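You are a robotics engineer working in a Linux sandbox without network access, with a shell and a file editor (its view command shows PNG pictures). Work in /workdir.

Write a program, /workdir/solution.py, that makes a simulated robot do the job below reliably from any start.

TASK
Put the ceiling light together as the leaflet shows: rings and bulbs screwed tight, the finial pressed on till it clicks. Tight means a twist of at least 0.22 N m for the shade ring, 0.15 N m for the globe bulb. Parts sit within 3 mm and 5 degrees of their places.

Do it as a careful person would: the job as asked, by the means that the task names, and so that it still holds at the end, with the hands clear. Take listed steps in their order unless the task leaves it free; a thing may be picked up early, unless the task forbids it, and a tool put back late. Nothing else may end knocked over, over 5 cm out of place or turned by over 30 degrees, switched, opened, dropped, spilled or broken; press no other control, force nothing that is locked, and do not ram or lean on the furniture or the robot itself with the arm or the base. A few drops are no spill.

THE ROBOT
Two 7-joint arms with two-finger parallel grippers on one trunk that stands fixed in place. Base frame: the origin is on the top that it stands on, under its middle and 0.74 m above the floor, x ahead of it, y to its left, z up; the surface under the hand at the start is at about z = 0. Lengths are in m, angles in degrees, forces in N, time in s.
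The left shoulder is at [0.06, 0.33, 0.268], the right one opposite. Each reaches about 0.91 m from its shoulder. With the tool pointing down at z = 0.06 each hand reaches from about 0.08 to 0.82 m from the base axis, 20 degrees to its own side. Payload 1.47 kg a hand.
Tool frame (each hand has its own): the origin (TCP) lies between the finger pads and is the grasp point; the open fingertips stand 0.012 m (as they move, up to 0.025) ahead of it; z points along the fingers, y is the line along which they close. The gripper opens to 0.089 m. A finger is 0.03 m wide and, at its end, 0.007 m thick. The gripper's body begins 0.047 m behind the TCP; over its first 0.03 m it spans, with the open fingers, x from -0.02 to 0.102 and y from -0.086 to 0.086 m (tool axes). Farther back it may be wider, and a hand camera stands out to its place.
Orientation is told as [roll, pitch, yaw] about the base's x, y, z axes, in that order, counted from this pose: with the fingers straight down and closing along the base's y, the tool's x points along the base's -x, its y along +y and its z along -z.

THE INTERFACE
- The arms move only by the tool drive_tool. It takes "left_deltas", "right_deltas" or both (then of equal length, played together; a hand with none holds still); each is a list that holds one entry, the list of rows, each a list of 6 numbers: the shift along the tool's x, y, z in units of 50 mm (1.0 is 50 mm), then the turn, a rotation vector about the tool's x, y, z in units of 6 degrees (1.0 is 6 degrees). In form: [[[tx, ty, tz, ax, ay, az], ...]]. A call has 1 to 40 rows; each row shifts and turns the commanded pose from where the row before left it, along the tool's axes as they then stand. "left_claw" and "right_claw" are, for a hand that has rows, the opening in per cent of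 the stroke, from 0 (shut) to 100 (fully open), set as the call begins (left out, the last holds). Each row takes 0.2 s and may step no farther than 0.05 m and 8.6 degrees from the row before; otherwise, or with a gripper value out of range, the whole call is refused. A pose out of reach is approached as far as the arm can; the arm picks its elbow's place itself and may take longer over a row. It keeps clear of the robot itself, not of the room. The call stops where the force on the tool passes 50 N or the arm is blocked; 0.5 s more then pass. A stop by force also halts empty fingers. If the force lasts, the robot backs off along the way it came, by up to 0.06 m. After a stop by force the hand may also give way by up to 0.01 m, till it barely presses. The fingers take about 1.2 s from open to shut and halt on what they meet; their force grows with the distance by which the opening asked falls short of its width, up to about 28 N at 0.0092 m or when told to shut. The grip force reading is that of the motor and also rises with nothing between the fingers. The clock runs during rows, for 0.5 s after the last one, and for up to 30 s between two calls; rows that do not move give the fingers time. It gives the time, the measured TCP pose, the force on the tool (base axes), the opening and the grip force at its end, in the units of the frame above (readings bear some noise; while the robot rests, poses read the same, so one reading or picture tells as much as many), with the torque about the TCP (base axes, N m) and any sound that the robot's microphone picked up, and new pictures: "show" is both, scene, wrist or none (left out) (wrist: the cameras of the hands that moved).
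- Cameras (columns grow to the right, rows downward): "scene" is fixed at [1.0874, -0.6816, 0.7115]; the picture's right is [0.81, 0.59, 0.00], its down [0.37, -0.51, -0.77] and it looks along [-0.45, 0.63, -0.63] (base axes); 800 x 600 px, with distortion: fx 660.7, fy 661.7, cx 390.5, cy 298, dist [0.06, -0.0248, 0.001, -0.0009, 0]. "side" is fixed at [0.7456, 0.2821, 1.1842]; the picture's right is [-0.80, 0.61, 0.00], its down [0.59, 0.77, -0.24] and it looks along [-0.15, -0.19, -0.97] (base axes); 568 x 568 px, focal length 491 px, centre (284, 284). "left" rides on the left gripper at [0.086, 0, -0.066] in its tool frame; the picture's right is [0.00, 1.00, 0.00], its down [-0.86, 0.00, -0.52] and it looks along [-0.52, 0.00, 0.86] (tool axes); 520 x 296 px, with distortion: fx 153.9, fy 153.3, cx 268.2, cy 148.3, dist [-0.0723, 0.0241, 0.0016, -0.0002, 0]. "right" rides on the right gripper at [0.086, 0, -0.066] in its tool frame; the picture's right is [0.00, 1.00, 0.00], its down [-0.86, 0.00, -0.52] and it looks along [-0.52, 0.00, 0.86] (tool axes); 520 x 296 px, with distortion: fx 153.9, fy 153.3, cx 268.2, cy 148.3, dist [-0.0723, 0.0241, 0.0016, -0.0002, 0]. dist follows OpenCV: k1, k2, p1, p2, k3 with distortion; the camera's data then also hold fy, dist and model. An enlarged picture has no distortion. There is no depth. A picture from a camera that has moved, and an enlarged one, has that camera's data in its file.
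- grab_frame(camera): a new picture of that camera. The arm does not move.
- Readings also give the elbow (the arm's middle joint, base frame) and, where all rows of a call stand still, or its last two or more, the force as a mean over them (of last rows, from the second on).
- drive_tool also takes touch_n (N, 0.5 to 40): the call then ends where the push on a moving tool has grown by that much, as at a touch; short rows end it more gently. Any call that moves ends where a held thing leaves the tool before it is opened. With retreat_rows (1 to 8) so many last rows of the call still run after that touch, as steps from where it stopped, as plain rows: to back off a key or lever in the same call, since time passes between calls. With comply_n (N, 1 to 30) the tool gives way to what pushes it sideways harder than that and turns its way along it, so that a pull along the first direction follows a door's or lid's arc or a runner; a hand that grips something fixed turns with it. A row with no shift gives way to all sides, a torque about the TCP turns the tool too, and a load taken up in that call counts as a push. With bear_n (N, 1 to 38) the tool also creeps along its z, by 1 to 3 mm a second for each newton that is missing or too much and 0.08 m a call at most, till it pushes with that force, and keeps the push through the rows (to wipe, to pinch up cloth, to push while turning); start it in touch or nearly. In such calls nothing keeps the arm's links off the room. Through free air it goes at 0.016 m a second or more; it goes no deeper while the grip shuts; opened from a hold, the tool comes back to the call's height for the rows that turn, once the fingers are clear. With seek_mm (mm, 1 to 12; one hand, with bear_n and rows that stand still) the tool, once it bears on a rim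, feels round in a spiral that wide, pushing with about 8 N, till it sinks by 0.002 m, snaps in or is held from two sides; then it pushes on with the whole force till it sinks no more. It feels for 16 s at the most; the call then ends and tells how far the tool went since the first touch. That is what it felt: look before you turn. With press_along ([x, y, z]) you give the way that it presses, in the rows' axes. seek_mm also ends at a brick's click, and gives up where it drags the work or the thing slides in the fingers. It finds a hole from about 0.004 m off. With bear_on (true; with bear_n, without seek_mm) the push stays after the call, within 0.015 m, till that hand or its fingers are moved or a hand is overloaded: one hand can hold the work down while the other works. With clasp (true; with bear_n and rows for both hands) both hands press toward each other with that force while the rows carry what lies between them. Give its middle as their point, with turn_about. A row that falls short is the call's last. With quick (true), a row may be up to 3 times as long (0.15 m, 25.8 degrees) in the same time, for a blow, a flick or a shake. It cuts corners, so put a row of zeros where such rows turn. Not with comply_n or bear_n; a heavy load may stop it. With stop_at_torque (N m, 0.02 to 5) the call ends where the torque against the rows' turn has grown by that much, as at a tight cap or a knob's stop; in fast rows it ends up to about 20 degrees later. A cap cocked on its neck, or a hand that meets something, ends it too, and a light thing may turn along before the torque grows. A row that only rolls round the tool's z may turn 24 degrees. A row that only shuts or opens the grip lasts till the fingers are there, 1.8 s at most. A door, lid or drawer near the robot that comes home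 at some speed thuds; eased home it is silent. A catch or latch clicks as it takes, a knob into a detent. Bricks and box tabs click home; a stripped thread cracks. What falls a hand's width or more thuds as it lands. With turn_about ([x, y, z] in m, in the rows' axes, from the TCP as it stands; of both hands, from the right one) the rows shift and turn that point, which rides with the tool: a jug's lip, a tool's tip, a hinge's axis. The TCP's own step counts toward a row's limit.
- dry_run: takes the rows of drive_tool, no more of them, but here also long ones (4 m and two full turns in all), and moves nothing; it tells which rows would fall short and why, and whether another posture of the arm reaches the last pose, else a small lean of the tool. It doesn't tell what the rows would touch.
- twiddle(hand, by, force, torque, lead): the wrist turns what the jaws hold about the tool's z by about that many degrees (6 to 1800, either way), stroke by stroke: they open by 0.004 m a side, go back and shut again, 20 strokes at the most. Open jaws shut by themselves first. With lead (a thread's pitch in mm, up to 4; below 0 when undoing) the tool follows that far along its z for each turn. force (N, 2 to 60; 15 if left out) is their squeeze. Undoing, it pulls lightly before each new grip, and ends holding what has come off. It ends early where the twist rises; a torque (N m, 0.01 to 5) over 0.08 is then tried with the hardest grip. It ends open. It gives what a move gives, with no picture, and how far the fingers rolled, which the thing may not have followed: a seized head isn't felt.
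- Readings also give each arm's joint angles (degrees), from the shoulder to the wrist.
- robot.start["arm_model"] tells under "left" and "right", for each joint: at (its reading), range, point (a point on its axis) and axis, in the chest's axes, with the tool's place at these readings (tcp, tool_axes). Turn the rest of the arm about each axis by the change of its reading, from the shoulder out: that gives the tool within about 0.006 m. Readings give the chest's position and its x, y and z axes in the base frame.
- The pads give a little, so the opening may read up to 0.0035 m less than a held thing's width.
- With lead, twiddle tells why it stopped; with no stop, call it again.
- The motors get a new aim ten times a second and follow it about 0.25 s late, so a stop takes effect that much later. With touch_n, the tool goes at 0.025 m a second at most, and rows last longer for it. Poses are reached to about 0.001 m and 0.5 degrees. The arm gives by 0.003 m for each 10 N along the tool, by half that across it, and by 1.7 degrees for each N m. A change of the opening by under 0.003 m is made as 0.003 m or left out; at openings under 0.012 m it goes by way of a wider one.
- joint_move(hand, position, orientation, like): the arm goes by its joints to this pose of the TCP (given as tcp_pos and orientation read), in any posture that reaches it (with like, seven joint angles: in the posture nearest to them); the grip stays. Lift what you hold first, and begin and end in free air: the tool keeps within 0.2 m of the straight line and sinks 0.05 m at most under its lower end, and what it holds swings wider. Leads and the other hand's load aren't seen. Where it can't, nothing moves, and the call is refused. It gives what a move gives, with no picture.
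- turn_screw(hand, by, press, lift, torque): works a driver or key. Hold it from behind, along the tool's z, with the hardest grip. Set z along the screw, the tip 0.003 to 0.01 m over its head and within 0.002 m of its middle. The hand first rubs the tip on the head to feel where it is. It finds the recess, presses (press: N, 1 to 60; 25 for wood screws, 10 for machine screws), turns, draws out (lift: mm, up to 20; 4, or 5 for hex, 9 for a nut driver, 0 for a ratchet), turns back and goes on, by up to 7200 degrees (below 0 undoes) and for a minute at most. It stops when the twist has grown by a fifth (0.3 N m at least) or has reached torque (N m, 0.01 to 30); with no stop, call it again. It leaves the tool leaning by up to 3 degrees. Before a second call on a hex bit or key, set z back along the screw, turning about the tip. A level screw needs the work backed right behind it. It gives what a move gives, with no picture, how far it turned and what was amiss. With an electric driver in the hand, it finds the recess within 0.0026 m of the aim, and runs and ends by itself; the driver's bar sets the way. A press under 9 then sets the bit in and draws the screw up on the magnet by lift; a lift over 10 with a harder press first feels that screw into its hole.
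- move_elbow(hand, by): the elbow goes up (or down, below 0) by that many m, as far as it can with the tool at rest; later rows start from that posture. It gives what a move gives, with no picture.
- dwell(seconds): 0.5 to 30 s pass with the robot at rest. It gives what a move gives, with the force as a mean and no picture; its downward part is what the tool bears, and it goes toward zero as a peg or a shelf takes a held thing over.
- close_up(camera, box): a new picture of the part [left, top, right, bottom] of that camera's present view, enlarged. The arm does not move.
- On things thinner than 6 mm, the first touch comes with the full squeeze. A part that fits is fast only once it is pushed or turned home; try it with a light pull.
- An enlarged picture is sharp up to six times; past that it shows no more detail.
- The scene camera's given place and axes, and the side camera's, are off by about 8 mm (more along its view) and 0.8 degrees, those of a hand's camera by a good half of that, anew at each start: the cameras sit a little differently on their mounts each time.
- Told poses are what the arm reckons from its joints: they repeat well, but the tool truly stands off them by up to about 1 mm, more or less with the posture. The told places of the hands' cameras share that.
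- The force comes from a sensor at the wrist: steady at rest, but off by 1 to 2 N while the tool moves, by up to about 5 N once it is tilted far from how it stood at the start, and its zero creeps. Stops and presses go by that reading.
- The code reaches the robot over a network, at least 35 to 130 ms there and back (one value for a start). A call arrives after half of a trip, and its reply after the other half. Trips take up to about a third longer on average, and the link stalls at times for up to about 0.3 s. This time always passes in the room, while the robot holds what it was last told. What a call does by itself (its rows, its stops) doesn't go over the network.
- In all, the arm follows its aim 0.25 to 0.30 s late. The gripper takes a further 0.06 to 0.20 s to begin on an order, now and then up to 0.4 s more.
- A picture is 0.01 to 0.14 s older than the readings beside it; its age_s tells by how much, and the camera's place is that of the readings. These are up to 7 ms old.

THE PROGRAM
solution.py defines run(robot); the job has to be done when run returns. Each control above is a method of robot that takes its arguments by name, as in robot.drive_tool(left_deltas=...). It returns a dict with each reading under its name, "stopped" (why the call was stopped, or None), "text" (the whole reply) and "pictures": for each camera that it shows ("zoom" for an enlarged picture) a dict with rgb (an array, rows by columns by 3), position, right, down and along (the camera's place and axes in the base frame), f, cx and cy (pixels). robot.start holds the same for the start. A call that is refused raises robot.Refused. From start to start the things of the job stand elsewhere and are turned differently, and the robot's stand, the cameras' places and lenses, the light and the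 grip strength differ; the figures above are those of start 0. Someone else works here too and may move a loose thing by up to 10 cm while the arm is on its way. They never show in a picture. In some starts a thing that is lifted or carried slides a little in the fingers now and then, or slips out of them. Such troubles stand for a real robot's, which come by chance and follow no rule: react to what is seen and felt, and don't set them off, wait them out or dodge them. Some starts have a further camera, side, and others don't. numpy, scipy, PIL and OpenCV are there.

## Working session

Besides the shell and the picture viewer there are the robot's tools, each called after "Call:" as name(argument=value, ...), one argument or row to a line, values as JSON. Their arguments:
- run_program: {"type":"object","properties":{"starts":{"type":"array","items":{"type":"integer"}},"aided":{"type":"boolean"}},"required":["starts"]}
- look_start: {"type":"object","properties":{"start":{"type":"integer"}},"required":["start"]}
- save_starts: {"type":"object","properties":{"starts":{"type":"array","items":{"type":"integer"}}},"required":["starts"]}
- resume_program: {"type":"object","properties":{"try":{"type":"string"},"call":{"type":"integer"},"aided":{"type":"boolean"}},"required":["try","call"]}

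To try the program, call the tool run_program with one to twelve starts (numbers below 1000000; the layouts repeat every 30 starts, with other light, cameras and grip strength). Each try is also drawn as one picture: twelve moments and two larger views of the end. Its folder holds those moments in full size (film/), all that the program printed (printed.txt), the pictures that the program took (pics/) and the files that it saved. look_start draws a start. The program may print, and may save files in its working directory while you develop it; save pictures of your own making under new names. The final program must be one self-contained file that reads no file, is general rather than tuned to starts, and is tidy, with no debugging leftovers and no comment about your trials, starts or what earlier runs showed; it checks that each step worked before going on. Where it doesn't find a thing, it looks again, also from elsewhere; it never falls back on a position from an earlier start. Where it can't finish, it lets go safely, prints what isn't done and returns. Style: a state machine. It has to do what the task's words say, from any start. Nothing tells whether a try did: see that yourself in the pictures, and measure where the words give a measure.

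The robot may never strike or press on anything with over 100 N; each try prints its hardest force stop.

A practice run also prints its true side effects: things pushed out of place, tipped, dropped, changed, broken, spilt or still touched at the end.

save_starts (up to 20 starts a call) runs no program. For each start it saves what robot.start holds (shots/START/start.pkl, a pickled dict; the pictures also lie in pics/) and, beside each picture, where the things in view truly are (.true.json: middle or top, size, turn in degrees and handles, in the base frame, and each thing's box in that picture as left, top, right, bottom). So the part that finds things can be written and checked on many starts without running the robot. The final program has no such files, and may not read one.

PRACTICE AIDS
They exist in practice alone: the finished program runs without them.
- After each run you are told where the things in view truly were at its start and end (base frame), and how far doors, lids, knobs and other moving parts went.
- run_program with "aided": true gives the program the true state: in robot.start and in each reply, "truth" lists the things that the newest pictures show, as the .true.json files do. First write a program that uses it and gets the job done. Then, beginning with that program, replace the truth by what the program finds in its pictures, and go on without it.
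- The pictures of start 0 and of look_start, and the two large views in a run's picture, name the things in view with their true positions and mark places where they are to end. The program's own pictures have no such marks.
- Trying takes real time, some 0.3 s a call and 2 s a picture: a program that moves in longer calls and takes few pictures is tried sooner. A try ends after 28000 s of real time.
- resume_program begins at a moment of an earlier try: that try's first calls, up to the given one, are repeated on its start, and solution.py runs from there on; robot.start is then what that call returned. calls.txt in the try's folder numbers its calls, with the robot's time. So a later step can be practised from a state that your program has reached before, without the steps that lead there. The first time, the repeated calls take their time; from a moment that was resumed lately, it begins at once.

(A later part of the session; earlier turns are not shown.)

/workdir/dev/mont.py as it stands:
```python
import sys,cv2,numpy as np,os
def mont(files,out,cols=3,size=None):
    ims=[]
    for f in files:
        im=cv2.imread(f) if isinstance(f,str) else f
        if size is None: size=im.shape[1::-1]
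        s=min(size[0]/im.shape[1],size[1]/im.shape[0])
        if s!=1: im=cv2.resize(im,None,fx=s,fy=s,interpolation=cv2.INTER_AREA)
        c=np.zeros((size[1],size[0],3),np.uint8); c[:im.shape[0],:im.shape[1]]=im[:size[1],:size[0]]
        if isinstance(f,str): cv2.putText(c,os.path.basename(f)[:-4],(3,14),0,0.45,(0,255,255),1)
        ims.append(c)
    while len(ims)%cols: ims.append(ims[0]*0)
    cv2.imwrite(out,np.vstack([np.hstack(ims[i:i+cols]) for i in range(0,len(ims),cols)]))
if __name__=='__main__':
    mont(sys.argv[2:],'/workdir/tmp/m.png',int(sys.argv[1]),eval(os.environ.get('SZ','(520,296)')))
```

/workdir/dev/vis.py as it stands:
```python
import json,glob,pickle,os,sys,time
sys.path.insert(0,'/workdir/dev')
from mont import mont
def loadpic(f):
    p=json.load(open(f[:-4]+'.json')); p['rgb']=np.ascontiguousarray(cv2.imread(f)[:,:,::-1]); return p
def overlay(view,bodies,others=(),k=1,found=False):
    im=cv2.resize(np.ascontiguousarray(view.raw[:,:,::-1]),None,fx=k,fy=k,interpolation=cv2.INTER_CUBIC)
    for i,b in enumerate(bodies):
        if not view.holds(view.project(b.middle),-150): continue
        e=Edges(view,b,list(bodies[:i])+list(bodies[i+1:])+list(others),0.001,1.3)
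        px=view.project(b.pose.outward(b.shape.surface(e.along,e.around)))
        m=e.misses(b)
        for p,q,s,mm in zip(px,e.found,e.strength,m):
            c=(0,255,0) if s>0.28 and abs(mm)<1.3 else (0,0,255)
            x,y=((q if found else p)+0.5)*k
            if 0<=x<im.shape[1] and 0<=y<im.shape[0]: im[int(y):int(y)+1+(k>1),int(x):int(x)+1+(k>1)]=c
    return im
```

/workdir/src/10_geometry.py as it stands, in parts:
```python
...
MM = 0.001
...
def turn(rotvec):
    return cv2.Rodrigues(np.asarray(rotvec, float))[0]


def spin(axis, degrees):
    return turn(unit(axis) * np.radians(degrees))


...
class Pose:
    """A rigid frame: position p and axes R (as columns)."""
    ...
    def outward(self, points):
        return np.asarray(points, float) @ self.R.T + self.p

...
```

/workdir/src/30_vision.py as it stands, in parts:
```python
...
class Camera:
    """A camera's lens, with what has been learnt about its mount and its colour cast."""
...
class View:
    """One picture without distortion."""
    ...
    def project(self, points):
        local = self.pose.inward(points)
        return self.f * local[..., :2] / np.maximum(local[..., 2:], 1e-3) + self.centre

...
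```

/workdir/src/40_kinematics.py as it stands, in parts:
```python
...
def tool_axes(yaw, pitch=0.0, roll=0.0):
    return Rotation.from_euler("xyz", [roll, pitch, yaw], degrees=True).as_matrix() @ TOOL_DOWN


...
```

View /workdir/tmp/m.png

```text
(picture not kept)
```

```bash
cd /workdir
cat > dev/g3.py <<'E'
for f in ('src/10_geometry.py','src/20_shapes.py','src/30_vision.py','src/40_kinematics.py','dev/vis.py'): exec(open('/workdir/'+f).read())
x=pickle.load(open('tmp/x0.pkl','rb'))
d='runs/004_start0/pics/'
cams={}
for n,o in (('left',0),('right',6),('scene',12),('side',None)):
    cams[n]=Camera(n,loadpic(d+f'000_{n}.png'))
    if o is not None: cams[n].mount_error=Pose(x[o:o+3]*MM,turn(np.radians(x[o+3:o+6])))
def tip(w): return 0.012+np.sqrt(0.055**2-(0.035465-(0.089-w)/2)**2)-0.042039
def boxes(w):
    t=tip(w)*1000;h=w*500;B=[]
    def box(x0,x1,y0,y1,z0,z1,P=Pose()): B.append(P.outward(np.array(list(itertools.product((x0,x1),(y0,y1),(z0,z1))))*MM))
    exec(open('/workdir/dev/boxes.txt').read(),globals(),locals())
    return B
ims=[]
for c,f,p,o,w in [('scene','010_start0/pics/215',[0.5964,0.1119,0.1047],[0.2,0.3,59.6],0.0655),('scene','005_start0/pics/056',[0.55,0.03,0.206],[0,0,-30],0.017),('side','005_start0/pics/057',[0.55,0.03,0.206],[0,0,-30],0.017),('scene','006_start0/pics/088',[0.6688, 0.4542, 0.0426],[0.2, 40.1, -101.9],0.0215),('left','010_start0/pics/208',[0.5955, 0.1111, 0.127],[0,0,240],0.0529),('left','009_start0/pics/141',[0.5503, 0.0486, 0.1452],[-0.2, -52.9, -90.0],0.0215)]:
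    v=View(cams[c],loadpic(f'runs/{f}_zoom.png'));T=Pose(p,tool_axes(o[2],o[1],o[0]))
    im=np.ascontiguousarray((255*(v.raw[:,:,::-1]/255)**0.6).astype(np.uint8))
    for b in boxes(w):
        u=v.project(T.outward(b))
        for i in range(8):
            for k in (1,2,4):
                if not i&k: cv2.line(im,tuple(np.int32(u[i])),tuple(np.int32(u[i|k])),(0,0,255),1)
    ims.append(im)
mont(ims,'tmp/m.png',2,(720,500))
E
cat > dev/boxes.txt <<'E'
for s in (1,-1):
    box(-15,15,s*h,s*(h+7),t-22,t)
    box(-15,15,s*h,s*(h+14),t-52,t-22)
    box(-15,15,s*h,s*(h+27),t-66,t-44)
box(-14,14,-14,14,-30,0,Pose([0.086,0,-0.066],spin([0,1,0],-31.2)))
box(-37,37,-50,50,-150,-60)
box(-62,-37,-20,20,-130,-80)
E
python3 dev/g3.py
```

```text
(no output)
```

View /workdir/tmp/m.png

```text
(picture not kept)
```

```bash
cd /workdir && ls -la . src dev tmp runs | head -120 && cat src/10_geometry.py src/20_shapes.py
```

```text
.:
total 56
drwxr-xr-x  9 agent agent  4096 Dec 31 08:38 .
drwxr-xr-x 22 root  root   4096 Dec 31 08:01 ..
drwxr-xr-x  2 agent agent  4096 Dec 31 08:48 dev
drwxr-xr-x  2 agent agent  4096 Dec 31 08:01 pics
drwxr-xr-x 11 agent agent  4096 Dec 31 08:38 runs
drwxr-xr-x 22 agent agent  4096 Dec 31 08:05 shots
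-rw-r--r--  1 agent agent 12221 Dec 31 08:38 solution.py
drwxr-xr-x  2 agent agent  4096 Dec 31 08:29 src
drwxr-xr-x  3 agent agent  4096 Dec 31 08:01 start0
-rw-r--r--  1 agent agent   648 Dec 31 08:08 t1.py
drwxr-xr-x  2 agent agent  4096 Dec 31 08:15 tmp

dev:
total 84
drwxr-xr-x 2 agent agent 4096 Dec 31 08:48 .
drwxr-xr-x 9 agent agent 4096 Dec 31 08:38 ..
-rw-r--r-- 1 agent agent 4153 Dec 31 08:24 base.py
-rw-r--r-- 1 agent agent  255 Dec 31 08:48 boxes.txt
-rw-r--r-- 1 agent agent 1069 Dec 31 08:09 e1.py
-rw-r--r-- 1 agent agent 1361 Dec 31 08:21 e2.py
-rw-r--r-- 1 agent agent 1238 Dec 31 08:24 e3.py
-rw-r--r-- 1 agent agent  900 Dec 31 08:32 e4.py
-rw-r--r-- 1 agent agent 1421 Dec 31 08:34 e5.py
-rw-r--r-- 1 agent agent 1658 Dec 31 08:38 e6.py
-rw-r--r-- 1 agent agent 1578 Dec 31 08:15 g1.py
-rw-r--r-- 1 agent agent 3043 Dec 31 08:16 g2.py
-rw-r--r-- 1 agent agent 1647 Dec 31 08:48 g3.py
-rw-r--r-- 1 agent agent 1949 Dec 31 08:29 kin.py
-rw-r--r-- 1 agent agent  264 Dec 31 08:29 last.sh
-rw-r--r-- 1 agent agent  104 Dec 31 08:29 mk.sh
-rw-r--r-- 1 agent agent  815 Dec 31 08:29 mont.py
-rw-r--r-- 1 agent agent 1298 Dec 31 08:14 t2.py
-rw-r--r-- 1 agent agent  681 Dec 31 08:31 t3.py
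-rw-r--r-- 1 agent agent  929 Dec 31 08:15 vis.py

runs:
total 44
drwxr-xr-x 11 agent agent 4096 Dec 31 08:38 .
drwxr-xr-x  9 agent agent 4096 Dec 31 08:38 ..
drwxr-xr-x  4 agent agent 4096 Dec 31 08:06 002_start0
drwxr-xr-x  4 agent agent 4096 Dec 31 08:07 003_start0
drwxr-xr-x  4 agent agent 4096 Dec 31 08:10 004_start0
drwxr-xr-x  4 agent agent 4096 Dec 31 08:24 005_start0
drwxr-xr-x  4 agent agent 4096 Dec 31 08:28 006_start0
drwxr-xr-x  4 agent agent 4096 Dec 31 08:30 007_start0
drwxr-xr-x  3 agent agent 4096 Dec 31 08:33 008_start0
drwxr-xr-x  4 agent agent 4096 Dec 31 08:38 009_start0
drwxr-xr-x  4 agent agent 4096 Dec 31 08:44 010_start0

src:
total 32
drwxr-xr-x 2 agent agent 4096 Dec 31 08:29 .
drwxr-xr-x 9 agent agent 4096 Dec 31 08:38 ..
-rw-r--r-- 1 agent agent 2299 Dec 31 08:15 10_geometry.py
-rw-r--r-- 1 agent agent 4856 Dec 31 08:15 20_shapes.py
-rw-r--r-- 1 agent agent 7924 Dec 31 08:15 30_vision.py
-rw-r--r-- 1 agent agent 2162 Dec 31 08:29 40_kinematics.py

tmp:
total 16536
drwxr-xr-x 2 agent agent    4096 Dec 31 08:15 .
drwxr-xr-x 9 agent agent    4096 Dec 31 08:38 ..
-rw-r--r-- 1 agent agent   29719 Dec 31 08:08 all.txt
-rw-r--r-- 1 agent agent 2472816 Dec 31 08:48 m.png
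-rw-r--r-- 1 agent agent 2735717 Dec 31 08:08 m0.png
-rw-r--r-- 1 agent agent 2999612 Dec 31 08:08 m1.png
-rw-r--r-- 1 agent agent 2912511 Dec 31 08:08 m2.png
-rw-r--r-- 1 agent agent 2948548 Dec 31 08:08 m3.png
-rw-r--r-- 1 agent agent 2806689 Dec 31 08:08 m4.png
-rw-r--r-- 1 agent agent     364 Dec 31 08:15 x0.pkl
import itertools

import cv2
import numpy as np
from scipy.ndimage import gaussian_filter1d
from scipy.spatial.transform import Rotation

MM = 0.001
UP = np.array([0.0, 0.0, 1.0])


# ---------------------------------------------------------------- geometry

def unit(v):
    v = np.asarray(v, float)
    return v / (np.linalg.norm(v, axis=-1, keepdims=True) + 1e-12)


def norm(v):
    return float(np.linalg.norm(v))


def turn(rotvec):
    return cv2.Rodrigues(np.asarray(rotvec, float))[0]


def spin(axis, degrees):
    return turn(unit(axis) * np.radians(degrees))


def rotvec_of(matrix):
    return Rotation.from_matrix(matrix).as_rotvec()


def angle_between(a, b):
    return float(np.degrees(np.arccos(np.clip(unit(a) @ unit(b), -1, 1))))


def aligning(a, b):
    """The smallest rotation that takes direction a to direction b."""
    axis = np.cross(unit(a), unit(b))
    if norm(axis) < 1e-9:
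        axis = np.cross(a, [0.6, 0.8, 0.0])
    return spin(axis, angle_between(a, b))


def heading(degrees, rise=0.0):
    a, b = np.radians([degrees, rise])
    return np.array([np.cos(a) * np.cos(b), np.sin(a) * np.cos(b), np.sin(b)])


class Pose:
    """A rigid frame: position p and axes R (as columns)."""

    def __init__(self, p=(0, 0, 0), R=np.eye(3)):
        self.p, self.R = np.array(p, float), np.array(R, float)

    def __mul__(self, other):
        return Pose(self.p + self.R @ other.p, self.R @ other.R)

    def inverse(self):
        return Pose(-self.R.T @ self.p, self.R.T)

    def outward(self, points):
        return np.asarray(points, float) @ self.R.T + self.p

    def inward(self, points):
        return (np.asarray(points, float) - self.p) @ self.R

    def shifted(self, by):
        return Pose(self.p + by, self.R)

    def at_height(self, z):
        return Pose([self.p[0], self.p[1], z], self.R)

    def turned(self, rotation, about):
        return Pose(about + rotation @ (self.p - about), rotation @ self.R)

    def toward(self, other, share):
        swing = rotvec_of(self.R.T @ other.R)
        return Pose(self.p + share * (other.p - self.p), self.R @ turn(share * swing))

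    def degrees_to(self, other):
        return float(np.degrees(norm(rotvec_of(self.R.T @ other.R))))

    @property
    def axis(self):
        return self.R[:, 2]


# ---------------------------------------------------------------- the parts

GROUND, BLACK, BRASS, WHITE, STEEL, GREEN, COPPER, WOOD, GRIPPER = range(9)

# Each material's log brightness, log red/blue and log green/red under white light.
TONES = np.array([
    [4.6, 0.33, -0.07], [3.8, -0.04, 0.01], [4.4, 1.35, -0.32], [5.3, 0.00, 0.03], [4.6, -0.02, 0.00],
    [4.1, -0.35, 0.65], [4.4, 0.76, -0.33], [4.6, 0.62, -0.20], [3.5, 0.05, 0.00]])
TONE_SPREAD = np.array([0.75, 0.2, 0.12])


class Shape:
    """A body of revolution: rows of radius (mm), height (mm) and the material up to the next row.

    The outline runs outward along the foot, up the outside and back inward."""

    def __init__(self, name, outline):
        rows = np.array(outline, float)
        self.name = name
        self.r, self.h = rows[:, 0] * MM, rows[:, 1] * MM
        self.material = rows[:-1, 2].astype(int)
        self.dr, self.dh = np.diff(self.r), np.diff(self.h)
        self.radius, self.height = self.r.max(), self.h.max()
        self.reach = np.hypot(self.r, self.h - self.height / 2).max()

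    def surface(self, along, around):
        """Points given by their place along the outline and their angle around the axis."""
        index = np.arange(len(self.r))
        r = np.interp(along, index, self.r)
        return np.stack([r * np.cos(around), r * np.sin(around), np.interp(along, index, self.h)], -1)

    def contour(self, eye, step):
        """Places (along, around) and tangents of the edges that an eye may see."""
        off_axis, bearing = np.hypot(eye[0], eye[1]) + 1e-9, np.arctan2(eye[1], eye[0])
        level = self.dh * self.r[:-1] + self.dr * (eye[2] - self.h[:-1])
        along, around, tangent = [], [], []
        for k, r in enumerate(self.r[:-1]):
            if r > 0:
                a = np.linspace(0, 2 * np.pi, max(8, int(2 * np.pi * r / step)), endpoint=False)
                before, after = (self.dh[j] * off_axis * np.cos(a) > level[j] for j in (k - 1, k))
                a = bearing + a[(before != after) | (after & (self.material[k] != self.material[k - 1]))]
                along.append(np.full(len(a), float(k)))
                around.append(a)
                tangent.append(np.stack([-np.sin(a), np.cos(a), 0 * a], -1))
            if abs(level[k]) < abs(self.dh[k]) * off_axis:
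                count = int(np.hypot(self.dr[k], self.dh[k]) / step + 0.5)
                for a in bearing + np.array([-1, 1]) * np.arccos(level[k] / (self.dh[k] * off_axis)):
                    along.append(k + (np.arange(count) + 0.5) / max(count, 1))
                    around.append(np.full(count, a))
                    way = unit([self.dr[k] * np.cos(a), self.dr[k] * np.sin(a), self.dh[k]])
                    tangent.append(np.tile(way, (count, 1)))
        return np.concatenate(along), np.concatenate(around), np.concatenate(tangent)

    def cast(self, eye, rays):
        """Distance to the first surface along each ray, and its material."""
        r, h, dr = self.r[:-1], self.h[:-1], self.dr
        dh = np.where(self.dh == 0, 1e-6, self.dh)
        x, y, z = rays[:, :1], rays[:, 1:2], rays[:, 2:]
        k = dh * r + dr * (eye[2] - h)
        a = dh ** 2 * (x * x + y * y) - (dr * z) ** 2
        b = dh ** 2 * (x * eye[0] + y * eye[1]) - k * dr * z
        c = dh ** 2 * (eye[0] ** 2 + eye[1] ** 2) - k * k
        with np.errstate(all="ignore"):
            root = np.sqrt(b * b - a * c)
            t = np.stack([(-b - root) / a, (-b + root) / a])
            share = (eye[2] + t * z - h) / dh
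            t = np.where((share >= 0) & (share <= 1) & (t > 0), t, np.inf).min(0)
        return t.min(1), self.material[t.argmin(1)]


def pipe(name, bore, outside, height, bevel, material):
    inner, outer = bore / 2, outside / 2
    points = [(inner + bevel, 0), (outer - 0.4, 0), (outer, 0.4), (outer, height - 0.4), (outer - 0.4, height),
              (inner + bevel, height), (inner, height - bevel), (inner, bevel), (inner + bevel, 0)]
    return Shape(name, [(r, h, material) for r, h in points])


class Body:
    """A shape at a pose; the pose's origin is the middle of its foot."""

    def __init__(self, shape, pose):
        self.shape, self.pose = shape, pose

    def point(self, height):
        return self.pose.p + height * self.pose.axis

    @property
    def middle(self):
        return self.point(self.shape.height / 2)

    @property
    def tilt(self):
        return angle_between(self.pose.axis, UP)

    def cast(self, eye, rays):
        distance, material = np.full(len(rays), np.inf), np.zeros(len(rays), int)
        way = self.middle - eye
        near = way @ way - (rays @ way) ** 2 < self.shape.reach ** 2
        if near.any():
            distance[near], material[near] = self.shape.cast(self.pose.inward(eye), rays[near] @ self.pose.R)
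        return distance, material
```

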